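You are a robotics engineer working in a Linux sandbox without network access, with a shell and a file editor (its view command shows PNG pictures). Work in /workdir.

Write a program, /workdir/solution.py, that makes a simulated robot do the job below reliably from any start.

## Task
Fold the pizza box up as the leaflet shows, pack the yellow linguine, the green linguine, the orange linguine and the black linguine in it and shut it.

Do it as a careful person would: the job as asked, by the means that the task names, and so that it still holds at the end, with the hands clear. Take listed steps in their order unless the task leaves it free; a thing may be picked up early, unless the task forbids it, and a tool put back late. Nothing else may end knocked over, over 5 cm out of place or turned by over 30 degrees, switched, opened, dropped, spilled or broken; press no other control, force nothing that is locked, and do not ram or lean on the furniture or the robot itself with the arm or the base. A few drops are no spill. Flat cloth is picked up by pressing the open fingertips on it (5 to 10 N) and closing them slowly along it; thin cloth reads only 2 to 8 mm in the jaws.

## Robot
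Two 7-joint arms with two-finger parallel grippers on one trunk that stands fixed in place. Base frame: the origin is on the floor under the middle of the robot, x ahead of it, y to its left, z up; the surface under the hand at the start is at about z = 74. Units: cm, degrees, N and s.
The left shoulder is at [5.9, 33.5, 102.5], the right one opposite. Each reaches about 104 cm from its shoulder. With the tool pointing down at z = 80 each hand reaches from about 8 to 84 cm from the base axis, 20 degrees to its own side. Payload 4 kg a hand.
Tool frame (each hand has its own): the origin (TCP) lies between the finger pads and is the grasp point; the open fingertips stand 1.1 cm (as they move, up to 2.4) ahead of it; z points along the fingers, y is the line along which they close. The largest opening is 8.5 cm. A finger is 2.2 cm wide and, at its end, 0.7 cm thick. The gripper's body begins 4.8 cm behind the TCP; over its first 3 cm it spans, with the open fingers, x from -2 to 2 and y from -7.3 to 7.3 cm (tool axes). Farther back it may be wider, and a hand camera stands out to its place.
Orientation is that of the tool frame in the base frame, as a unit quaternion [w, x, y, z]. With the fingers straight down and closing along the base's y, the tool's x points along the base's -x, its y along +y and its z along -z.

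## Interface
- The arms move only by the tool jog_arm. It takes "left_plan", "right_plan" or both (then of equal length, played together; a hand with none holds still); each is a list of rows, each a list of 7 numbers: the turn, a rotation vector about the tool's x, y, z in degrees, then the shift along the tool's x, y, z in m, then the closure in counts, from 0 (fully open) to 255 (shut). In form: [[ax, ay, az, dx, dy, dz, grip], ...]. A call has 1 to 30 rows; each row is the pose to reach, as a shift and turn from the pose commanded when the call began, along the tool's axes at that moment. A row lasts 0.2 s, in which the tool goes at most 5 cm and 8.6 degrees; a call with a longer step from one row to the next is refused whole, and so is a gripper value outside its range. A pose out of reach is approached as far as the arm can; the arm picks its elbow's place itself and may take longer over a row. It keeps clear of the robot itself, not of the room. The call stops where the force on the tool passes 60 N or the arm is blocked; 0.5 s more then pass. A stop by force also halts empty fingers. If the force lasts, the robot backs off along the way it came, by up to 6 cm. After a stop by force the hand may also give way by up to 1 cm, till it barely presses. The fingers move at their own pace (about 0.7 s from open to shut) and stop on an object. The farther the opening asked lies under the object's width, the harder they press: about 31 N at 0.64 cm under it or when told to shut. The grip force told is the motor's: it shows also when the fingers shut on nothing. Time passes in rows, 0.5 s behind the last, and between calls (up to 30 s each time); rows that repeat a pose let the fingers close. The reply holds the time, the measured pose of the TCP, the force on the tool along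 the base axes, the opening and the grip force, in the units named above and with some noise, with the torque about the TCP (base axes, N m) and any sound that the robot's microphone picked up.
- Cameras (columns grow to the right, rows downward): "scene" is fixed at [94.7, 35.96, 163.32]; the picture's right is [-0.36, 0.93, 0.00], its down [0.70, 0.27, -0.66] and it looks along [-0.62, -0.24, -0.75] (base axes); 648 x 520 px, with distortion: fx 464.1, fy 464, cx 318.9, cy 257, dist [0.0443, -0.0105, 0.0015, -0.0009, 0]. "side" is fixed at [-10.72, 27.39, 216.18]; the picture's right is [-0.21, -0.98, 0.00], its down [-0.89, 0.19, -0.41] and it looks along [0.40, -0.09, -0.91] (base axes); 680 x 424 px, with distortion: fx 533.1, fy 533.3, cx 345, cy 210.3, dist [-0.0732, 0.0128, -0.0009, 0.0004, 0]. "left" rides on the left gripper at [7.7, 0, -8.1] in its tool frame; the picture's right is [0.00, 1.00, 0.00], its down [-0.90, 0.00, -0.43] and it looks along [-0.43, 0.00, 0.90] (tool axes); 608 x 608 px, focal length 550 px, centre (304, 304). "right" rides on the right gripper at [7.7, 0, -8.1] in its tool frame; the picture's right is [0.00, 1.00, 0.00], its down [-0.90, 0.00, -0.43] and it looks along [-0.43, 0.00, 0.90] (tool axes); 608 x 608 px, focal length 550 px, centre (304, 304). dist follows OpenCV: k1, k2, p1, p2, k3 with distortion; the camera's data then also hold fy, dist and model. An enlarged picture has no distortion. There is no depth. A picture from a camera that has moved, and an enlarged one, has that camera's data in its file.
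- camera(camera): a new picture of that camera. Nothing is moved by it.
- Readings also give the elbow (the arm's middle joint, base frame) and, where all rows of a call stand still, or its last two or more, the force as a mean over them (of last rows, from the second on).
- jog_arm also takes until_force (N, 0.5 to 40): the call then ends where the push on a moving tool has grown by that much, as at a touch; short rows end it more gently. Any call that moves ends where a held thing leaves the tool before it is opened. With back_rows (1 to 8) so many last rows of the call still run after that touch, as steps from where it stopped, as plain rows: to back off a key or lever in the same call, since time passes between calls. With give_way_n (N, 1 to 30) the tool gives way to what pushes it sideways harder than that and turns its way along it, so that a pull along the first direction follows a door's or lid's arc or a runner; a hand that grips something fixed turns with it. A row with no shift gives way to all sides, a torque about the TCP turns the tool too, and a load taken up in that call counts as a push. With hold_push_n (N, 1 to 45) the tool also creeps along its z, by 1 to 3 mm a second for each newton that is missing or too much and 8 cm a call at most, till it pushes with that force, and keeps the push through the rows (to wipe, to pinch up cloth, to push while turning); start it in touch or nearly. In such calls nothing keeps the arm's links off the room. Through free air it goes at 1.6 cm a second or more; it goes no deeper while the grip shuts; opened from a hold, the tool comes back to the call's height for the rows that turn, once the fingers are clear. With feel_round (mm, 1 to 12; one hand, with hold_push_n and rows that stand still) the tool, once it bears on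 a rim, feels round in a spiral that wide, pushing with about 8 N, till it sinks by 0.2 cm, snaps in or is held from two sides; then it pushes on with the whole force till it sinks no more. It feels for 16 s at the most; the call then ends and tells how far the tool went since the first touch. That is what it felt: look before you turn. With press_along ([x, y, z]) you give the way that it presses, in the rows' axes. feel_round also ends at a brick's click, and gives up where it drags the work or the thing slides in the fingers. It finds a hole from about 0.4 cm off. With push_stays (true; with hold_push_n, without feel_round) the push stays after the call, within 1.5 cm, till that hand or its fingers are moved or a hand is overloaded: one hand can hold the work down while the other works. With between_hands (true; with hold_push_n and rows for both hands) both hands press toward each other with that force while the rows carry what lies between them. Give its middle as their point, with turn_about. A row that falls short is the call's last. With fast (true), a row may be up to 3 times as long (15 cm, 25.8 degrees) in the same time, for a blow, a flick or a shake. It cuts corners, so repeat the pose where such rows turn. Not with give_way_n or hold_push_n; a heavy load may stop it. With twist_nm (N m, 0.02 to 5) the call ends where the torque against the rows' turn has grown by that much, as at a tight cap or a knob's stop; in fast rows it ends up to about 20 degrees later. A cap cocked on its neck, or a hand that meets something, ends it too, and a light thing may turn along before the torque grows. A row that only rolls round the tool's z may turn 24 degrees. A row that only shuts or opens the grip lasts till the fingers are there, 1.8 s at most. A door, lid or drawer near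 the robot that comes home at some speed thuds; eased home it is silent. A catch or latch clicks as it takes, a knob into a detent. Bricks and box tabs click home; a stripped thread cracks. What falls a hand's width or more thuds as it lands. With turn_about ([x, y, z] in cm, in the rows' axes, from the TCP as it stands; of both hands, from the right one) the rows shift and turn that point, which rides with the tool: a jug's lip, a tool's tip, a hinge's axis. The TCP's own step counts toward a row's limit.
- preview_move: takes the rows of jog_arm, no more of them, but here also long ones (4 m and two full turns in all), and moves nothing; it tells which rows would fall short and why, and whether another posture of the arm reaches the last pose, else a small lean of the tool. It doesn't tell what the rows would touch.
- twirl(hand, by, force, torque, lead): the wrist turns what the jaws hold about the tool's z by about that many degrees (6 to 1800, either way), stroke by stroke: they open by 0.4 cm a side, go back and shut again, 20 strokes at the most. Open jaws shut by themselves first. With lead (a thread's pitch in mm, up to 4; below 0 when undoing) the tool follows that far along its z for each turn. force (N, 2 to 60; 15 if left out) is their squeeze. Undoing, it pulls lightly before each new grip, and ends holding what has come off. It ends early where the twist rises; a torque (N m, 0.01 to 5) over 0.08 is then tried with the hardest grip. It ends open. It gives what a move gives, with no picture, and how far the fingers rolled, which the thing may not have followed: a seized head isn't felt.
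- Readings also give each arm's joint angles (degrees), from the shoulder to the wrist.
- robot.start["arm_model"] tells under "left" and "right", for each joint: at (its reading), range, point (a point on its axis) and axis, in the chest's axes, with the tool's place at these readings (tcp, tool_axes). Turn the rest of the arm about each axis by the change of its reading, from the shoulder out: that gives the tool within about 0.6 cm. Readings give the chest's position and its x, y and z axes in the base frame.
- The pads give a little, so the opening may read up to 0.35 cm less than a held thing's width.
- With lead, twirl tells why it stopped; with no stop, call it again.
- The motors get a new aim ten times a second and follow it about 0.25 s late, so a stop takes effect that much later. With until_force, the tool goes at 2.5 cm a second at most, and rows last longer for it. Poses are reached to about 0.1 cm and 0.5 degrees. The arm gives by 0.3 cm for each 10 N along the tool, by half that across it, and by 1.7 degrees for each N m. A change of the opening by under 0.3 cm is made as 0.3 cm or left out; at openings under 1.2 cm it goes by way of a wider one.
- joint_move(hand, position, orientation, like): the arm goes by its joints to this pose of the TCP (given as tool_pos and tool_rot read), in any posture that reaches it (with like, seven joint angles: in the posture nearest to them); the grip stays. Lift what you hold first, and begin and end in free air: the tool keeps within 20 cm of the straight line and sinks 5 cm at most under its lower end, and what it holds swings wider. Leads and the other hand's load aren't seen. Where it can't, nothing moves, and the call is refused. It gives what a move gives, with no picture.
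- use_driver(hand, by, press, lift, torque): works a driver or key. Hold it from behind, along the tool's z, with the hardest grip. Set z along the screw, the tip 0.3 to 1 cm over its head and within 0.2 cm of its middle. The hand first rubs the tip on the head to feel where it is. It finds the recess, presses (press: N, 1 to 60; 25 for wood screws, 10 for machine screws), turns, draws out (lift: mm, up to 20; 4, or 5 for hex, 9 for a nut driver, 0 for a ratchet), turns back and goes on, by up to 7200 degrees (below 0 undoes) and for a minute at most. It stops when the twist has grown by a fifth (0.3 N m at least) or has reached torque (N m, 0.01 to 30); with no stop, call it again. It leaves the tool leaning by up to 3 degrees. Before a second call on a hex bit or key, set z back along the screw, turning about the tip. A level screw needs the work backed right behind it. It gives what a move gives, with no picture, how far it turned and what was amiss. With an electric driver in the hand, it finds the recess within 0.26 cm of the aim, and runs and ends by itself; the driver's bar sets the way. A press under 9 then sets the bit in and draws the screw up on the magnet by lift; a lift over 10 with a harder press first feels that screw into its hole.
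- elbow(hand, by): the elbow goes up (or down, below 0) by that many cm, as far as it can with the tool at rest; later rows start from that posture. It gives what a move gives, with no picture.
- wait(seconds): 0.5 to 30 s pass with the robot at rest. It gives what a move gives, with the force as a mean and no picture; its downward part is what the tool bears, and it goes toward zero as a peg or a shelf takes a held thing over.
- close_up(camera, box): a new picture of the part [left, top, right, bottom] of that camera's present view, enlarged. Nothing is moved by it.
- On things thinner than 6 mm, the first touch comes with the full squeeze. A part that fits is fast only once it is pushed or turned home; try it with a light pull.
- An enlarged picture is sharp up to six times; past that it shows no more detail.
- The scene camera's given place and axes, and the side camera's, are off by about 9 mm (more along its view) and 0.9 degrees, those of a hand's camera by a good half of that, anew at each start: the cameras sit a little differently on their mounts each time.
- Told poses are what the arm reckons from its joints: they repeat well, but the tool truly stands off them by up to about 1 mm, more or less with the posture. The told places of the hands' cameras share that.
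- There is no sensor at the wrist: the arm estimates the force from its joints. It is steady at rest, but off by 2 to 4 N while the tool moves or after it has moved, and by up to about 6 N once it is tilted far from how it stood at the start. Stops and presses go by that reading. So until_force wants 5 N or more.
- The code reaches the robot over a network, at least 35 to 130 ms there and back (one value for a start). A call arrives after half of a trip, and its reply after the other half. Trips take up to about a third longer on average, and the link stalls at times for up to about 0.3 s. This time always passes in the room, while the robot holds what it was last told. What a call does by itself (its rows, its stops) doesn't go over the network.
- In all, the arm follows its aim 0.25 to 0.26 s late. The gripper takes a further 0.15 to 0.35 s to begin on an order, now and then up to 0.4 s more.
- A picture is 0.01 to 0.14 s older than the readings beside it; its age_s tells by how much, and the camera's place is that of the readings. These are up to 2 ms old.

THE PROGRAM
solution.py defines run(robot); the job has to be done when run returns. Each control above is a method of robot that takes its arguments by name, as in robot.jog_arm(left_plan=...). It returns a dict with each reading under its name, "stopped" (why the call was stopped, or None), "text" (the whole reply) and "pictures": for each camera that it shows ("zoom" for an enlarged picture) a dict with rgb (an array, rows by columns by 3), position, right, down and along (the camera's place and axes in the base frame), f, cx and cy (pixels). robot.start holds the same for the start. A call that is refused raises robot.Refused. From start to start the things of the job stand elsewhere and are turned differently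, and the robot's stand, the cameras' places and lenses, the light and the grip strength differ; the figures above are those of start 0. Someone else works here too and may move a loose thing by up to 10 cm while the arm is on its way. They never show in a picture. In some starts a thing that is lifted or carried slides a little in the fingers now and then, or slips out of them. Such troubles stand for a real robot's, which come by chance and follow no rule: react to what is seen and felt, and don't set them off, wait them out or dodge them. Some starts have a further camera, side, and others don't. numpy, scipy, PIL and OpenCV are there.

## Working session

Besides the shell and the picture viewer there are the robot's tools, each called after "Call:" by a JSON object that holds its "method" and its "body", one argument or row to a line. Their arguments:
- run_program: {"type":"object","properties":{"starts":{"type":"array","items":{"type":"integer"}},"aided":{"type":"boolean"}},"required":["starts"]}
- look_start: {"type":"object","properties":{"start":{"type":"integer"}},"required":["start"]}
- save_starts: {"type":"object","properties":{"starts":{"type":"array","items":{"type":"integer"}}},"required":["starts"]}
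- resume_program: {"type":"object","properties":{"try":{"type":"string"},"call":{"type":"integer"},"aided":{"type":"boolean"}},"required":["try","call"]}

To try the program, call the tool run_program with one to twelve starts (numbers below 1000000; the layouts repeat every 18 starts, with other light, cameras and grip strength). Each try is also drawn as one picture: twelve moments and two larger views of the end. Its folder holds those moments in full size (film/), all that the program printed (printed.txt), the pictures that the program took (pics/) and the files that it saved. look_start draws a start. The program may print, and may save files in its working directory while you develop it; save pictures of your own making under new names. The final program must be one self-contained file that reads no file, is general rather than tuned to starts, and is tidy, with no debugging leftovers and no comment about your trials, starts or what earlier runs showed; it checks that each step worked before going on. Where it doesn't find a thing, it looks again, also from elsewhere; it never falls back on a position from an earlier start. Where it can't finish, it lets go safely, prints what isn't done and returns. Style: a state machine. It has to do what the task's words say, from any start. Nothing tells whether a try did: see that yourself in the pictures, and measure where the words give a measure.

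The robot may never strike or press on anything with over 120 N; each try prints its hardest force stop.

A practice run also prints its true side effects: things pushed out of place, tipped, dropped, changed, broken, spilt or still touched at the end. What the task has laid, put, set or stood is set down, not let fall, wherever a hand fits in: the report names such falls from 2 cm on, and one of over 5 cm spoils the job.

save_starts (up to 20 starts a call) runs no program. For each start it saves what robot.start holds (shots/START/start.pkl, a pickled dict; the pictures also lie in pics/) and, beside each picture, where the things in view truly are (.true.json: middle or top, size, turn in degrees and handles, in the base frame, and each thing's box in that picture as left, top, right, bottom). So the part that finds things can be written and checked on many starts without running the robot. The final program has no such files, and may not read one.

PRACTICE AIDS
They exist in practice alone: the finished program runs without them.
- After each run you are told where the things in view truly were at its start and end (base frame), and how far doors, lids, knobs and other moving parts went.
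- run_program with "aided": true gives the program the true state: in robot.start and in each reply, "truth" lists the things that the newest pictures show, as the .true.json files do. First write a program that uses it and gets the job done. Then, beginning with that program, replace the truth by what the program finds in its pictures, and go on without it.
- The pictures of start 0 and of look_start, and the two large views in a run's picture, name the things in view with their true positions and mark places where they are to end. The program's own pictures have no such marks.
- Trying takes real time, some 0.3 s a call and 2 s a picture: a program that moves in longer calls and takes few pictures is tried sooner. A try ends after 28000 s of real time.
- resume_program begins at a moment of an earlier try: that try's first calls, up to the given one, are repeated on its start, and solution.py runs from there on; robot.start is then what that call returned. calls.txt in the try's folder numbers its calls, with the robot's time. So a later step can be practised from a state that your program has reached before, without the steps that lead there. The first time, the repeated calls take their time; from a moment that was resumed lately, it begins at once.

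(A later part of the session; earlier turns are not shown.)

```bash
cd /workdir && cat src/30_vision.py src/35_nests.py
```

```text
# ---------------------------------------------------------------------------------------------- seeing the box

class View:
    """A picture with its camera. `mount` corrects the told camera: a shift and a turn along its own axes."""

    def __init__(self, picture, camera, mount, width=None):
        self.camera = camera
        self.rgb = np.asarray(picture['rgb'], np.float32)
        red, green, blue = np.moveaxis(self.rgb + 6, 2, 0)
        self.tint = np.log(red / blue)
        self.light = np.log((red + green + blue) / 3)
        self.grey = np.percentile(self.tint[::4, ::4], 25)
        self.told = np.asarray(picture['position'], float), np.column_stack([picture[k] for k in ('right', 'down', 'along')])
        self.f = picture['f']
        self.centre = vec(picture['cx'], picture['cy']) - 0.5
        self.set_mount(mount)
        self.free = np.ones(self.tint.shape, np.float32)
        if width is not None:
            rows, columns = np.indices(self.tint.shape)
            aside = np.abs(columns - self.centre[0])
            below = rows - 400 - 3 * width
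            self.free *= (below < 0) | (aside < 25 * width - 30 - 0.1 * below) | (aside > 27 * width + 50 + 1.1 * below)

    def set_mount(self, mount):
        position, axes = self.told
        self.position, self.axes = position + axes @ mount[:3], axes @ turn(mount[3:])

    def project(self, points):
        seen = (points - self.position) @ self.axes
        return self.centre + self.f * seen[..., :2] / np.maximum(seen[..., 2:], 1e-3)

    def rays(self, pixels):
        flat = (pixels - self.centre) / self.f
        return np.concatenate([flat, np.ones_like(flat[..., :1])], axis=-1) @ self.axes.T

    def at_height(self, pixels, z):
        rays = self.rays(pixels)
        return self.position + rays * ((z - self.position[2]) / np.minimum(rays[..., 2:], -1e-3))

    def shows(self, pixels, margin=0):
        return ((pixels >= margin) & (pixels <= vec(*self.tint.shape[::-1]) - 1 - margin)).all(axis=-1)

    @staticmethod
    def sample(image, pixels):
        return cv2.remap(image, pixels.astype(np.float32), None, cv2.INTER_LINEAR, borderMode=cv2.BORDER_REPLICATE)


def first_hit(frames, origin, rays):
    """For each ray, the multiple of it at which it first meets card."""
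    R, t = frames
    start = np.einsum('kji,kj->ki', R, origin - t)
    way = np.einsum('kji,nj->kni', R, rays)
    reach = (CARD / 2 - start[:, None, 2]) / np.where(np.abs(way[..., 2]) < 1e-6, 1e-6, way[..., 2])
    met = label_at(start[:, None] + way * reach[..., None]) == np.arange(len(R))[:, None]
    return np.where(met & (reach > 0), reach, np.inf).min(axis=0)


class Rim:
    """The points of the box's edges that a view can show: those against the table, and those that bare their flutes."""

    def __init__(self, box, view):
        frames = R, t = box.frames()
        pick = np.flatnonzero((RIM_CREASE < 0) | (vec(*box.folds.values())[RIM_CREASE] > 50))
        owner, creased = RIM_OWNER[pick], RIM_CREASE[pick] >= 0
        middle = np.einsum('nij,nj->ni', R[owner], RIM_PLACE[pick]) + t[owner]
        outward = np.einsum('nij,nj->ni', R[owner], RIM_OUT[pick])
        facing = (unit(view.position - middle) * R[owner, :, 2]).sum(axis=1)
        lift = np.sign(facing)[:, None] * CARD / 2
        point = middle + lift * R[owner, :, 2]
        pixel = view.project(point)
        along = np.cross(R[owner, :, 2], outward)
        normal = unit(view.project(point + 0.05 * along) - pixel)[:, ::-1] * (1, -1)
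        normal *= np.sign(((view.project(point + 0.05 * outward) - pixel) * normal).sum(axis=1))[:, None]
        cut = np.maximum(((view.project(2 * middle - point) - pixel) * normal).sum(axis=1), 0) * ~creased
        clear = first_hit(frames, view.position, middle - 0.05 * outward - view.position) > 0.995
        clear &= np.abs((unit(view.position - middle) * along).sum(axis=1)) < 0.8
        beyond = [np.isinf(first_hit(frames, view.position, view.rays(pixel + normal * (cut[:, None] + d)))) for d in (3, 7)]
        skyline = beyond[0] & beyond[1] & (np.abs(facing) > np.where(creased, 0.6, 0.12))
        fluted = (np.abs(RIM_OUT[pick, 0]) > 0.85) & (cut > 3.5)
        keep = clear & (skyline | fluted) & view.shows(pixel, 10)
        keep &= view.sample(view.free, pixel[:, None])[:, 0] > 0.5
        self.owner, self.local = owner[keep], (RIM_PLACE[pick] + lift * Z)[keep]
        self.pixel, self.normal, self.cut = pixel[keep], normal[keep], cut[keep]
        self.skyline, self.fluted, self.view = skyline[keep], fluted[keep], view

    def strips(self, image, steps, sideways):
        """The image round each point, by sideways shift, point and step along the normal."""
        line = self.pixel[:, None] + self.normal[:, None] * steps[..., None]
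        across = self.normal[:, None, ::-1] * (1, -1)
        return np.array([self.view.sample(image, line + across * d) for d in sideways])

    def measure(self, window):
        """How far along its normal the picture shows each point's edge, in pixels; NaN where it shows none."""
        if not len(self.owner):
            return np.zeros(0)
        flutes = self.find_flutes(window)
        return np.where(np.isfinite(flutes), flutes, self.find_steps(window))

    def find_steps(self, window):
        steps = np.arange(-window - 6, window + 20)
        tint, light = (self.strips(image, steps, range(-2, 3)).mean(axis=0) for image in (self.view.tint, self.view.light))
        rows = np.arange(len(tint))[:, None]
        at = np.arange(5, 2 * window + 8)[None]
        far = at + np.minimum(np.round(self.cut).astype(int), 11)[:, None] + 3
        outside = (tint[rows, far] + tint[rows, far + 2]) / 2
        drop = (tint[rows, at - 3] + tint[rows, at - 4]) / 2 - outside
        dark = light[rows, at - 3] - light[rows, far + 2]
        plain = np.abs(light[rows, at - 2] - light[rows, at - 5]) < 0.25
        d_light, d_tint = (v[rows, at - 1] - v[rows, at + 1] for v in (light, tint))
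        strength = np.hypot(np.where(self.cut[:, None] > 1.5, np.maximum(d_light, 0), d_light), 1.5 * np.maximum(d_tint, 0))
        onto_table = (drop > 0.18) & (drop < 1.2) & (dark < 1.2) & (outside < self.view.grey + 0.42)
        return best_peak(strength, plain & (strength > 0.12) & onto_table & self.skyline[:, None])

    def find_flutes(self, window):
        steps = np.arange(-window - 1, window + 2) + self.cut[:, None] / 2
        light = self.strips(self.view.light, steps, range(-10, 11, 2))
        rough = ndimage.gaussian_filter1d(np.abs(np.diff(light, axis=0)).mean(axis=0), 1.5, axis=1)
        warm = self.strips(self.view.tint, steps, range(-10, 11, 4)).mean(axis=0) > self.view.grey + 0.15
        return best_peak(rough, (rough > 0.1) & warm & self.fluted[:, None])


def best_peak(strength, allowed):
    """For each row, how far from its middle the highest allowed peak lies; NaN where there is none."""
    before, here, after = strength[:, :-2], strength[:, 1:-1], strength[:, 2:]
    good = (here >= before) & (here > after) & allowed[:, 1:-1]
    place = np.arange(here.shape[1]) - here.shape[1] // 2 + 0.5 * (before - after) / np.minimum(before - 2 * here + after, -1e-6)
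    return np.where(good.any(axis=1), place[np.arange(len(here)), np.argmax(here * good, axis=1)], np.nan)


class Fit(NamedTuple):
    box: Box
    found: int         # the edge points that the pictures confirm
    expected: int      # those that they ought to
    doubt: float       # how loosely they pin the box down

    def score(self):
        return self.found - 0.5 * (self.expected - self.found)

    @property
    def share(self):
        return self.found / max(self.expected, 100)

    @property
    def sound(self):
        return self.share > 0.6 and self.doubt < 0.05


def fit_box(box, views, free=None, mounts=None, windows=(16, 10, 6, 3, 3)):
    """Fit the box's outline to the views.

    `free` gives the folds that are fitted too, each with its expected spread; `mounts` (camera: correction) are
    improved in place.
    """
    free, cameras = free or {}, list(mounts or ())
    start = np.concatenate([[box.x, box.y, box.yaw], [box.folds[name] for name in free], *[mounts[c] for c in cameras]])
    spread = np.concatenate([[3, 3, 10], list(free.values()), [0.5] * 6 * len(cameras)])
    expected = np.where(np.arange(len(start)) < 3 + len(free), start, 0)

    def unpack(state):
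        for k, camera in enumerate(cameras):
            mounts[camera] = state[3 + len(free) + 6 * k:][:6]
        for view in views:
            if view.camera in cameras:
                view.set_mount(mounts[view.camera])
        return Box(*state[:3], box.z, {**box.folds, **dict(zip(free, state[3:]))})

    def misses(state, rims, offsets):
        R, t = unpack(state).frames()
        return np.concatenate([
            ((rim.view.project(np.einsum('nij,nj->ni', R[rim.owner], rim.local) + t[rim.owner]) - rim.pixel) * rim.normal).sum(axis=1)
            - offset for rim, offset in zip(rims, offsets)])

    state = start.copy()
    for window in windows:
        rims = [Rim(unpack(state), view) for view in views]
        offsets = [rim.measure(window) for rim in rims]
        miss = misses(state, rims, offsets)
        found = np.isfinite(miss)
        slope = np.column_stack([(misses(state + d, rims, offsets) - miss)[found] / 0.01 for d in np.eye(len(state)) * 0.01])
        step = np.zeros(len(state))
        for scale in np.geomspace(window, max(window / 5, 0.7), 6):
            weight = 1 / (1 + ((miss[found] + slope @ step) / scale) ** 2) ** 2
            step = -np.linalg.solve(slope.T @ (slope * weight[:, None]) + np.diag(4 / spread ** 2),
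                                    slope.T @ (miss[found] * weight) + 4 * (state - expected) / spread ** 2)
        state = state + step
    close = np.abs(np.nan_to_num(misses(state, rims, offsets), nan=99)) < 1.8
    firmness = slope[close[found], :3].T @ slope[close[found], :3]
    doubt = np.sqrt(np.diag(np.linalg.inv(firmness + 1e-3 * np.eye(3)))) @ (1, 1, 0.3)
    return Fit(unpack(state), int(close.sum()), len(close), doubt)


class Chart:
    """A grid on the table top, onto which views are laid."""

    def __init__(self, x_range, y_range, z, cell=0.5):
        self.z, self.cell = z, cell
        self.x, self.y = np.meshgrid(np.arange(*x_range, cell), np.arange(*y_range, cell), indexing='ij')

    def lay(self, view, image, height=0.0):
        """The image as seen from above, and which cells the view shows."""
        pixels = view.project(np.stack([self.x, self.y, np.full_like(self.x, self.z + height)], axis=-1))
        blur = max(0.4 * self.cell * view.f / max(view.position[2] - self.z - height, 5), 0.5)
        shown = view.shows(pixels, 2) & (view.sample(view.free, pixels) > 0.99)
        return view.sample(cv2.GaussianBlur(image, (0, 0), blur), pixels), shown

    def stamp(self, polygons, radius):
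        """A square patch round the origin with the polygons filled in."""
        half = int(radius / self.cell)
        patch = np.zeros((2 * half + 1,) * 2, np.uint8)
        for polygon in polygons:
            corners = (np.asarray(polygon)[:, 1::-1] / self.cell + half) * 16
            cv2.fillPoly(patch, [corners.round().astype(np.int32)], 1, shift=4)
        return patch.astype(np.float32)

    @staticmethod
    def correlate(image, patch):
        return cv2.filter2D(image.astype(np.float32), -1, patch.astype(np.float32), borderType=cv2.BORDER_CONSTANT)


def silhouette(box, eye):
    """The panels' shadows on the table, as cast from the eye, about the box's origin."""
    shadows = []
    for panel, R, t in zip(PANELS.values(), *box.frames()):
        corners = np.column_stack([panel.outline, np.full(len(panel.outline), CARD / 2)]) @ R.T + t
        shadows.append(eye + (corners - eye) * (eye[2] - box.z) / np.maximum(eye[2] - corners[:, 2:], 5) - box.origin)
    return shadows


def search_box(box, views, chart, yaws):
    """The place and yaw at which the box's outline best meets the steps of tint in the views."""
    slopes = []
    for view in views:
        tint, shown = chart.lay(view, view.tint, CARD)
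        slope = np.array(np.gradient(tint)) * ndimage.binary_erosion(shown)
        slope *= np.minimum(1, 0.15 / np.maximum(np.hypot(*slope), 1e-6))
        slopes.append(ndimage.gaussian_filter(slope, (0, 1, 1)))
    if max(box.folds.values()) < 5:
        views, slopes = views[:1], [np.sum(slopes, axis=0)]
    best = (-np.inf, box)
    for yaw in yaws:
        turned, score = Box(box.x, box.y, yaw, box.z, box.folds), 0
        for view, slope in zip(views, slopes):
            outline = np.gradient(ndimage.gaussian_filter(chart.stamp(silhouette(turned, view.position), 40), 1))
            score = score + chart.correlate(slope[0], outline[0]) + chart.correlate(slope[1], outline[1])
        cell = np.unravel_index(np.argmax(score), score.shape)
        if score[cell] > best[0]:
            best = score[cell], Box(chart.x[cell], chart.y[cell], yaw, box.z, box.folds)
    return best[1]


def best_fit(box, views, guesses, swing=24):
    """Fit the box with each of the guesses at its folds, and keep the one that the views bear out best.

    Where none fits well at the expected place, the box is searched for round about, turned by up to `swing`.
    """
    starts = [box.folded(guess) for guess in guesses]
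    angles = np.array([list(start.folds.values()) for start in starts])
    free = {name: 10 if np.ptp(column) > 5 else 3 for name, column in zip(NAMES, angles.T) if column.max() > 5}

    def fit(start, **options):
        return fit_box(start, views, {name: free[name] for name in free if not (start.latched and name in LATCHED)}, **options)
    fits = [fit(start) for start in starts]
    if max(fits, key=Fit.score).share < 0.85:
        fits += [fit(start, windows=(7, 5, 3, 3)) for start in starts]
        chart = Chart((box.x - 40, box.x + 40), (box.y - 55, box.y + 55), box.z)
        fits += [fit(search_box(start, views, chart, box.yaw + np.arange(-swing, swing + 1, 3))) for start in starts]
    return max(fits, key=Fit.score)


def lid_gape(box, views):
    """How steeply the lid rises toward the front, from its print as two views show it; None if they don't match."""
    x, along = np.meshgrid(np.arange(-7, 7, 0.12), np.arange(1, 15, 0.12))
    prints = [cv2.GaussianBlur(view.light, (0, 0), 1.2) - cv2.GaussianBlur(view.light, (0, 0), 6) for view in views]

    def match(slope, rise):
        points = box.world(np.stack([x, along * np.cos(np.radians(slope)) - 8.6,
                                     along * np.sin(np.radians(slope)) + WALL_HEIGHT + rise], axis=-1))
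        pixels = [view.project(points) for view in views]
        a, b = (View.sample(image, at) for image, at in zip(prints, pixels))
        free = np.all([view.sample(view.free, at) > 0.99 for view, at in zip(views, pixels)], axis=0)
        return float(unit(a[free]) @ unit(b[free]))
    likeness, slope = max((match(slope, rise), slope) for slope in range(-8, 40) for rise in np.arange(-0.8, 0.9, 0.2))
    return slope if likeness > 0.6 else None


def clutter(box, views, chart):
    """For each cell, 0 where the table is bare or under the box, 1 where it is not, and between where it is unseen."""
    bare, seen = np.zeros((2, *chart.x.shape))
    cells = np.stack([chart.x, chart.y, np.full_like(chart.x, box.z)], axis=-1)
    for view in views:
        (tint, shown), (light, _) = (chart.lay(view, image) for image in (view.tint, view.light))
        covered = np.isfinite(first_hit(box.frames(), view.position, cells.reshape(-1, 3) - view.position)).reshape(shown.shape)
        near = ndimage.distance_transform_edt(~covered) * chart.cell
        beside = shown & (near > 1.5) & (near < 4)
        if not covered.any() or beside.sum() < 50:
            continue
        smooth = cv2.GaussianBlur(view.light, (0, 0), 1.0)
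        sharp, _ = chart.lay(view, cv2.dilate(np.hypot(*np.gradient(smooth)), np.ones((5, 5), np.uint8)))
        plain = (np.abs(tint - np.percentile(tint[beside], 35)) < 0.17) & (sharp < 0.07) & (light > np.median(light[beside]) - 1.0)
        bare += shown & (plain | (near < 1.5))
        seen += shown
    return np.where(seen > 0, bare < 0.5 * seen, 0.2)


def plan_work_place(box, blocked, chart):
    """The place for the box that leaves room for the hands and lies well within their reach."""
    def patch(x0, x1, y0, y1, yaw):
        return chart.stamp([np.array([(x0, y0, 0), (x1, y0, 0), (x1, y1, 0), (x0, y1, 0)]) @ turn(Z * yaw).T], 42)

    def outside(value, low, high):
        return np.maximum(np.maximum(low - value, value - high), 0)

    best = (np.inf, box)
    for yaw in (0, -4, 4, -8, 8):
        room = sum(weight * np.maximum(patch(-13 - more, 16 + more, -33 - more, 14 + more, yaw),
                                       patch(-8 - more, 8 + more, 0, 20.5 + more, yaw))
                   for more, weight in ((0, 1.0), (1.5, 0.2), (3.5, 0.03)))
        cost = chart.correlate(blocked, room) * chart.cell ** 2 + 0.08 * abs(yaw)
        cost += 0.06 * outside(chart.x, 43, 46) ** 2 + 0.02 * outside(chart.y, -20, -14) ** 2
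        cost += 0.02 * np.hypot(chart.x - box.x, chart.y - box.y)
        cost += 0.5 * outside(np.hypot(chart.x - 6, chart.y - 28.5), 0, 66) ** 2
        cost[(outside(chart.x, 35, 52) > 0) | (outside(chart.y, -32, 0) > 0)] = np.inf
        cell = np.unravel_index(np.argmin(cost), cost.shape)
        if cost[cell] < best[0]:
            best = cost[cell], Box(chart.x[cell], chart.y[cell], yaw, box.z, box.folds)
    return best[1]


# ---------------------------------------------------------------------------------------------- seeing the nests

NEST_RADIUS, RING_HEIGHT = 2.65, 2.25
# The logarithms of green over red and of blue over green, in the order in which the linguine is packed.
COLOURS = {'yellow': (-0.37, -1.12), 'green': (0.25, -0.83), 'orange': (-1.04, -0.75), 'black': (-0.1, -0.06)}


def find_nests(view, z):
    """For each colour that a view shows, the middle of the nest's underside, taken to lie at height z.

    A nest is a disc, darker than its ground and darkest in the middle, whose strands all circle that middle.
    """
    corners = view.at_height(vec(*view.tint.shape[::-1]) * [(0, 0), (0, 1), (1, 0), (1, 1)], z + RING_HEIGHT)[:, :2]
    corners = np.clip(corners, view.position[:2] - 45, view.position[:2] + 45)
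    chart = Chart(*zip(corners.min(axis=0), corners.max(axis=0)), z, 0.1)
    (light, shown), (rgb, _) = (chart.lay(view, image, RING_HEIGHT) for image in (view.light, view.rgb))
    gx, gy = np.gradient(ndimage.gaussian_filter(light, 0.7))
    weight = shown / (gx ** 2 + gy ** 2 + 0.04 ** 2)
    dx, dy = (np.indices((91, 91)) - 45) * chart.cell
    radius, angle = np.hypot(dx, dy), np.arctan2(dy, dx)

    def mean(image, low, high, factor=1.0):
        band = (radius >= low) & (radius < high)
        return chart.correlate(image, band * factor / band.sum())

    def circling(low, high):
        return np.maximum(mean((gx ** 2 - gy ** 2) * weight, low, high, np.cos(2 * angle))
                          + mean(2 * gx * gy * weight, low, high, np.sin(2 * angle)), 0)
    rings = np.sqrt(circling(0.6, 1.7) * circling(1.7, 2.9))
    dark = mean(light * shown, 3.2, 4.4) / np.maximum(mean(shown, 3.2, 4.4), 0.1) - mean(light, 0, 2.4)
    core = mean(light, 0, 0.9) - mean(light, 1.2, 2.3)
    likeness = rings + 0.1 * np.clip(dark, 0, 2) - 0.3 * np.maximum(core, 0)
    peaks = (rings == ndimage.maximum_filter(rings, 41)) & (likeness > 0.41) & (mean(shown, 0, 2.4) > 0.7)
    nests = {}
    for cell in sorted(map(tuple, np.argwhere(peaks)), key=likeness.__getitem__):
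        disc = (np.hypot(chart.x - chart.x[cell], chart.y - chart.y[cell]) < 2.2) & shown
        hue = np.diff(np.log(rgb[disc].mean(axis=0) + 4))
        miss, colour = min((np.linalg.norm(hue - typical), colour) for colour, typical in COLOURS.items())
        if miss < 0.6 and (colour != 'black' or dark[cell] > 0.9):
            nests[colour] = vec(chart.x[cell], chart.y[cell], z)
    return nests


def locate_nests(views, z):
    """The nests that two views from the same height show. They stand at height z unless they are seen well above it."""
    first, second = (find_nests(view, z) for view in views)
    nests = {**first, **second}
    baseline, midway = (views[1].position - views[0].position)[:2], (views[0].position + views[1].position) / 2
    for colour in first.keys() & second.keys():
        middle = (first[colour] + second[colour]) / 2
        shift = max((first[colour] - second[colour])[:2] @ baseline / max(baseline @ baseline, 9), 0)
        rise = (midway - middle - Z * RING_HEIGHT) * shift / (1 + shift)
        nests[colour] = middle + rise if rise[2] > 1.8 else middle
    return nests
```

```bash
cd /workdir && cat src/40_arms.py; cat dev/tail.py dev/m_real.py dev/m_res.py
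```

```text
# ---------------------------------------------------------------------------------------------- the arms
# A pose is seven numbers: the TCP, the heading of the hand's camera (not wrapped, as the wrist cannot spin round),
# the lean of the wrist off the vertical (toward x and toward y), and the jaws' opening.

DOWN = np.diag([-1.0, 1.0, -1.0])
CAMERA_PLACE = vec(7.7, 0, -8.1)
CAMERA_PITCH = 25.5
WRIST = 31.0
WRIST_RANGE = (25.5, 71.0)
OPEN = 8.5


class Trouble(Exception):
    """A step cannot go on as planned."""


def leaning(lean):
    return turn(vec(-lean[1], lean[0], 0))


def tool_axes(pose):
    return leaning(pose[4:6]) @ turn(Z * (pose[3] - 180)) @ DOWN


def pose_of(position, axes, az, width):
    """The pose with these tool axes, and with the heading that is nearest to az."""
    lean = -unit(axes[:2, 2]) * np.degrees(np.arccos(np.clip(-axes[2, 2], -1, 1)))
    return vec(*position, az + wrap(azimuth(leaning(lean).T @ axes[:, 0]) - az), *lean, width)


def finger_length(width):
    """How far the fingertips stand ahead of the TCP at this opening."""
    return 2.45 - 8.12 * (1 - np.sqrt(1 - ((width / 2 - 0.62) / 6.657) ** 2))


def moved(pose, shift):
    return pose + np.pad(np.asarray(shift, float), (0, 4))


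def opened(pose, width):
    return np.append(pose[:6], width)


def backed(pose, by):
    return moved(pose, -by * tool_axes(pose)[:, 2])


def eye(place, az, pitch):
    """The pose that has the hand's camera at a place in the room, looking this far off the vertical."""
    pose = vec(0, 0, 0, az, *((pitch - CAMERA_PITCH) * heading(az)[:2]), OPEN)
    return moved(pose, place - tool_axes(pose) @ CAMERA_PLACE)


class Arms:
    """Both arms. `aim` holds the pose that each hand was last told."""

    def __init__(self, robot):
        self.robot = robot
        self.readings = dict(robot.start)
        self.clicks = 0
        self.aim, self.shoulder = {}, {}
        for hand in HANDS:
            model = robot.start['arm_model'][hand]
            self.shoulder[hand] = self.read('chest position') + np.array(model['point'][1]) @ self.read('chest axes')
            forearm = azimuth(self.read(hand + '_tool_pos') - self.read(hand + '_elbow'))
            self.aim[hand] = vec(0, 0, 0, forearm + model['axis'][6][2] * model['at'][6], 0, 0, min(self.width(hand), OPEN))
            self.settle(hand)

    def call(self, control, **arguments):
        try:
            reply = getattr(self.robot, control)(**arguments)
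        except self.robot.Refused as refusal:
            raise Trouble(f'{control} was refused: {refusal}') from refusal
        self.readings.update(reply)
        self.clicks += sum(line.count('click') for line in reply['text'].splitlines() if line.startswith('heard'))
        return reply

    def read(self, name):
        return np.array(self.readings[name], float)

    def width(self, hand):
        return float(self.readings[hand + '_grip_width'])

    def pose(self, hand):
        """The measured pose, with the opening that was asked."""
        axes = Rotation.from_quat(np.roll(self.read(hand + '_tool_rot'), -1)).as_matrix()
        return pose_of(self.read(hand + '_tool_pos'), axes, self.aim[hand][3], self.aim[hand][6])

    def settle(self, hand):
        """Count later moves from where the hand is; this is right only while it bears no load."""
        self.aim[hand] = self.pose(hand)

    def wait(self, seconds):
        self.call('wait', seconds=seconds)

    def rows(self, hand, poses):
        origin, axes = self.aim[hand][:3], tool_axes(self.aim[hand])
        rows, spin = [], np.zeros(3)
        for pose in poses:
            short = rotvec(axes.T @ tool_axes(pose))
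            spin = min(short, short - 360 * unit(short), key=lambda way: np.linalg.norm(way - spin))
            closure = int(np.clip(round(255 * (1 - pose[6] / OPEN)), 0, 255))
            rows.append([*spin.tolist(), *((pose[:3] - origin) @ axes / 100).tolist(), closure])
        return rows

    def path(self, hand, poses, stride=4.0, swing=8.0):
        """The rows that lead through the poses, none longer than stride or turning more than swing."""
        steps = []
        for a, b in zip([self.aim[hand], *poses], poses):
            count = max(np.linalg.norm(b[:3] - a[:3]) / stride, np.linalg.norm(b[3:6] - a[3:6]) / swing, 1)
            steps += [opened(a + (b - a) * t, b[6]) for t in np.linspace(0, 1, int(np.ceil(count - 1e-6)) + 1)[1:]]
        return steps

    def play(self, hand, poses, carrying=False, **options):
        """Play rows for a hand. Returns whether a touch ended them."""
        while poses:
            count = min(30, len(poses))
            while count > 1 and max(abs(pose[3] - self.aim[hand][3]) for pose in poses[:count]) > 160:
                count -= 1
            reply = self.call('jog_arm', **{hand + '_plan': self.rows(hand, poses[:count])}, **options)
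            stop = reply['stopped'] or ('a pose was out of reach' if 'out of reach' in reply['text'] else None)
            if not stop:
                self.aim[hand], poses = poses[count - 1], poses[count:]
                continue
            row = re.search(r'row (\d+)', reply['stopped'] or reply['text'])
            row = int(np.clip(int(row.group(1)), 1, count)) if row else count
            self.aim[hand] = poses[row - 1]
            self.settle(hand)
            if 'changed by as much' in stop:
                return True
            if carrying or 'held thing left' not in stop:
                raise Trouble(stop)
            poses = self.path(hand, poses[row - 1:], 4.9, 8.5)
        return False

    def stroke(self, hand, poses, stride=1.0, swing=4.0, **options):
        """Lead a hand through poses at which it may touch things."""
        return self.play(hand, self.path(hand, poses, stride, swing), **options)

    def travel(self, hand, poses):
        """Lead a hand through poses in free air."""
        self.play(hand, self.path(hand, [self.within_reach(hand, pose) for pose in self.path(hand, poses)], 4.9, 8.5))
        self.settle(hand)

    def approach(self, hand, pose):
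        """Go slowly to a pose that ought to be free."""
        if self.stroke(hand, [pose], 0.4, until_force=9):
            raise Trouble(f'something is in the way of the {hand} hand')

    def feel(self, hand, pose):
        """Set the fingertips down where the pose expects a surface. Returns how much higher it lies."""
        self.stroke(hand, [moved(pose, Z * -0.5)], 0.2, until_force=16)
        return self.pose(hand)[2] - pose[2]

    def jaws(self, hand, width, rows=4):
        self.play(hand, [opened(self.aim[hand], width)] * rows)

    def lean_on(self, hand, force):
        """Press straight down, less hard with a stretched arm, and keep pressing while the other hand works."""
        down = (-Z @ tool_axes(self.aim[hand])).tolist()
        force = min(force, 34 * (87 / np.linalg.norm((self.aim[hand][:3] - self.shoulder[hand])[:2])) ** 2)
        try:
            self.play(hand, [self.aim[hand]] * 8, hold_push_n=force, push_stays=True, press_along=down)
        except Trouble:
            self.play(hand, [self.aim[hand]] * 8, hold_push_n=0.8 * force, push_stays=True, press_along=down)

    def lift(self, hand, by):
        """Take a hand off what it bears on."""
        self.settle(hand)
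        start = self.aim[hand]
        self.stroke(hand, [moved(start, Z * 2.5)], 0.6)
        self.settle(hand)
        self.travel(hand, [moved(start, Z * by)])

    def raise_elbow(self, hand):
        """Undo the sideways drift of the elbow, which would bring it near the other arm."""
        if abs(self.read(hand + '_joint angles')[2]) > 20:
            self.call('elbow', hand=hand, by=20)
            self.settle(hand)

    def arm_span(self, hand, pose):
        return backed(pose, WRIST)[:3] - self.shoulder[hand]

    def shortfall(self, hand, poses):
        """By how much the wrist would have to leave the shell round the shoulder that it can reach."""
        spans = [np.linalg.norm(self.arm_span(hand, pose)) for pose in poses]
        return max(WRIST_RANGE[0] - min(spans), max(spans) - WRIST_RANGE[1], 0)

    def within_reach(self, hand, pose):
        """The pose, shifted level and as little as needed for the arm to reach it."""
        span = self.arm_span(hand, pose)
        low, high = np.sqrt(np.maximum((vec(*WRIST_RANGE) + (-0.5, 0.5)) ** 2 - span[2] ** 2, 1))
        level = np.linalg.norm(span[:2])
        return moved(pose, span * (1, 1, 0) * (np.clip(level, low, high) / level - 1))

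    def reaches(self, hand, poses):
        steps = [self.within_reach(hand, pose) for pose in self.path(hand, poses)]
        steps = [steps[k] for k in np.unique(np.linspace(0, len(steps) - 1, 30).round().astype(int))]
        return 'every row is in reach' in self.call('preview_move', **{hand + '_plan': self.rows(hand, steps)})['text']

    def choose(self, hand, make, variants):
        """The first variant for which the hand can go through all of the poses make(variant)."""
        short = [self.shortfall(hand, make(variant)) for variant in variants]
        for k in np.argsort(short, kind='stable')[:16]:
            if short[k] <= 0.5 and self.reaches(hand, make(variants[k])):
                return variants[k]
        raise Trouble(f'the {hand} hand does not reach its work')


# ======================================================================== dev only
import pickle, traceback, builtins
_LOG = open('log.txt', 'w')
def print(*a):
    _LOG.write(' '.join(str(v) for v in a) + '\n'); _LOG.flush()
TRUTH_NAME = {n: n.replace('far', 'left').replace('near', 'right').replace('wing', 'lid wing').replace('flap', 'lid flap') for n in NAMES}
short = lambda n: ''.join(w[0] for w in n.split()).upper() + 'g' * ('wing' in n)
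class DevJob(Job):
    def __init__(s, robot):
        s.true_folds = dict.fromkeys(NAMES, 0.0); s.things = {}; s.seen = {}; s.data = []; s.count = 0; s.true_nests = []; s.tb = None
        if 'arm_model' not in robot.start or FIRST != 'find':
            robot.start['arm_model'] = {h: dict(point=[None, [5.9, 33.5 * g, 0]], axis=[[0, 0, -g]] * 7, at=robot.start[h + '_joint angles']) for h, g in (('left', 1), ('right', -1))}
        super().__init__(robot)
        call = s.arms.call
        def wrapped(control, **a):
            r = call(control, **a); s.count += 1
            if r.get('stopped') and 'changed by as much' not in r['stopped'] and ('held thing' not in r['stopped'] or s.state == 'pack'): print('  STOP', r['stopped'][:230])
            for ln in r['text'].split('\n'):
                if control == 'preview_move':
                    if 'every row' not in ln: print('  PREV', re.sub(r'row [\d, ]+\(', '(', ln)[:150])
                elif ('reach' in ln and control != 'elbow') or ln.startswith('heard'): print('  TXT', ln[:230])
            if 'truth' in r: s.take(r['truth'])
            return r
        s.arms.call = wrapped
        if 'truth' in robot.start: s.take(robot.start['truth'])
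    def take(s, truth):
        s.seen = {t['name'][10:] or 'floor': t for t in truth if t['name'].startswith('pizza box')}
        for n in NAMES[1:]:
            if TRUTH_NAME[n] in s.seen: s.true_folds[n] = s.seen[TRUTH_NAME[n]]['now']
        s.true_nests = [t['centre'] for t in truth if t['name'] == 'linguine'] or s.true_nests
        A, B = [], []
        flat = Box(0, 0, 0, 0, s.true_folds); R, t = flat.frames()
        if 'floor' in s.seen: A.append((0, 0)); B.append(s.seen['floor']['centre'][:2])
        for n, p in (('front wall', (0, 8.65)), ('back wall', (0, -8.62)), ('far side', (8.15, 0.03)), ('near side', (-8.15, 0.03)), ('lid', (0, -12.93)), ('flap', (0, -29.17))):
            if TRUTH_NAME[n] in s.seen and (n not in ('lid', 'flap') or abs(s.true_folds['back wall']) + abs(s.true_folds['lid']) < 1): A.append(p); B.append(s.seen[TRUTH_NAME[n]]['pivot'][:2])
        if len(A) >= 2 and np.ptp(np.array(A), axis=0).max() > 8:
            A, B = np.array(A, float), np.array(B, float); a, b = A - A.mean(0), B - B.mean(0)
            yaw = np.degrees(np.arctan2((a[:, 0] * b[:, 1] - a[:, 1] * b[:, 0]).sum(), (a * b).sum()))
            s.tb = Box(*(B.mean(0) - turn(Z * yaw)[:2, :2] @ A.mean(0)), yaw, 74, s.true_folds)
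    def folds_text(s, folds):
        return ' '.join(f"{short(n)}={v:.0f}" for n, v in folds.items() if abs(v) > 1.5 and abs(v - s.shown.get(n, 0)) > 1.5)
    shown = {}
    def note(s, tag, *hands):
        o = f"{tag} #{s.count} t={s.arms.readings['time']:.0f} " + s.folds_text(s.true_folds); s.shown = dict(s.true_folds)
        for h in hands:
            p = s.arms.pose(h); tip = s.box.local(p[:3] + tool_axes(p)[:, 2] * finger_length(s.arms.width(h)))
            o += f" |{h[0]} {np.round(tip, 1).tolist()} F{np.round(s.arms.read(h + '_contact_force') @ s.box.axes).astype(int).tolist()} w{s.arms.width(h)} f{s.arms.readings[h + '_finger_force']:.0f}".replace(', ', ',')
        print(o)
    def sync(s, n):
        if not AIDED: return
        for cam in ('scene', 'side'):
            if cam in s.arms.robot.start['pictures'] or cam == 'scene': s.arms.call('camera', camera=cam); break
        for d in s.data[-n:]: d['true'] = (s.tb.x, s.tb.y, s.tb.yaw, 74, dict(s.true_folds))
    def view(s, hand):
        v = super().view(hand); pic = s.arms.readings['pictures'][hand]
        s.data.append(dict(pic=dict(pic, rgb=cv2.imencode('.png', pic['rgb'])[1]), hand=hand, w=s.arms.width(hand), tag=s.state, mount=s.mounts[hand].copy(),
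                           prior=(s.box.x, s.box.y, s.box.yaw, s.box.z, dict(s.box.folds)), true=s.tb and (s.tb.x, s.tb.y, s.tb.yaw, 74, dict(s.true_folds)), nests=list(s.true_nests)))
        return v
    def resume(s):
        for cam in ('scene', 'left', 'right', 'scene'): s.arms.call('camera', camera=cam)
        s.true_folds.update(RESUME.get('folds', {}))
        s.box = Box(s.tb.x, s.tb.y, s.tb.yaw, 74, s.true_folds); s.holds.update(RESUME.get('holds', {}))
        for h, w in RESUME.get('widths', {}).items(): s.arms.aim[h][6] = w
        print('resume', np.round(s.arms.aim['left'], 1), np.round(s.arms.aim['right'], 1))
    def run(s):
        try:
            s.state = FIRST
            if FIRST != 'find': s.resume()
            while s.state != 'done' and s.state != LAST:
                print('==', s.state, f'#{s.count}', np.round([s.box.x, s.box.y, s.box.yaw], 1), )
                try: s.state = getattr(s, s.state)()
                except Trouble as e:
                    print('TROUBLE', str(e)[:200], [f.name for f in traceback.extract_tb(e.__traceback__)][1:]); s.note('at', 'left', 'right')
                    print('   J', np.round(s.arms.read('left_joint angles')), np.round(s.arms.read('right_joint angles')))
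                    s.state = 'recover'
                except GiveUp as e:
                    print('GIVEUP', e); s.state = 'finish'
        except Exception:
            print(''.join(l for l in traceback.format_exc().splitlines(True) if '^^' not in l)[-420:])
        finally:
            s.shown = {}; s.note('end')
            pickle.dump(s.data, open('looks.pkl', 'wb'))
def run(robot):
    global AIDED
    AIDED = 'truth' in robot.start
    np.set_printoptions(suppress=True, linewidth=200)
    TheJob(robot).run()
FIRST, LAST = 'find', 'done'
class TheJob(DevJob):
    def read_box(s, views):
        s.sync(len(views)); P = s.box
        s.data[-1].update(guesses=s.guesses, n=len(views))
        F = best_fit(s.box, views, s.guesses); B = F.box
        if F.sound: s.box = B
        o = f"{'look' if F.sound else 'UNSOUND'} {s.station} v{len(s.data) - 1} {F.found}/{F.expected} d{F.doubt:.3f} mv{B.gap(P):.1f} [" + ' '.join(f'{short(n)}={B.folds[n]:.0f}' for n in NAMES if abs(B.folds[n] - P.folds[n]) > 2.5) + ']'
        if AIDED:
            T = s.tb; at = vec(0, {'sides': -4, 'front': 8, 'lid': -23, 'tray': 0}[s.station], 0); e = T.local(B.world(at)) - at
            bad = [f'{short(n)} {B.folds[n]:.0f}/{s.true_folds[n]:.0f}' for n in NAMES if abs(B.folds[n] - s.true_folds[n]) > (6 if s.true_folds[n] > 60 else 12) and not (B.latched and s.true_folds['front wall'] > 85 and n in LATCHED) and not (B.lid_angle > 170 and n in ('back wall', 'flap'))]
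            o += f" {'ERR' if max(abs(e[0]), abs(e[1])) > 0.45 or bad else 'e'} {e[0]:.2f} {e[1]:.2f} {B.yaw - T.yaw:.1f} {' '.join(bad)}"
        s.note(o)
        return F.sound
    def read_tray(s, views):
        super().read_tray(views); print('tray', f'lid {s.box.lid_angle:.0f}', {c[0]: np.round(p, 1).tolist() for c, p in s.in_tray.items()})
FIRST, LAST = 'back_wall', 'shut'
RESUME = dict(folds={**LATCHED, 'near back ear': 84, 'far back ear': 83, 'near wing': 83, 'far wing': 83, 'flap': 77}, holds={'left': 'lid, narrow'}, widths={'left': 4.35, 'right': 8.5})
MOUNTS = {}
```

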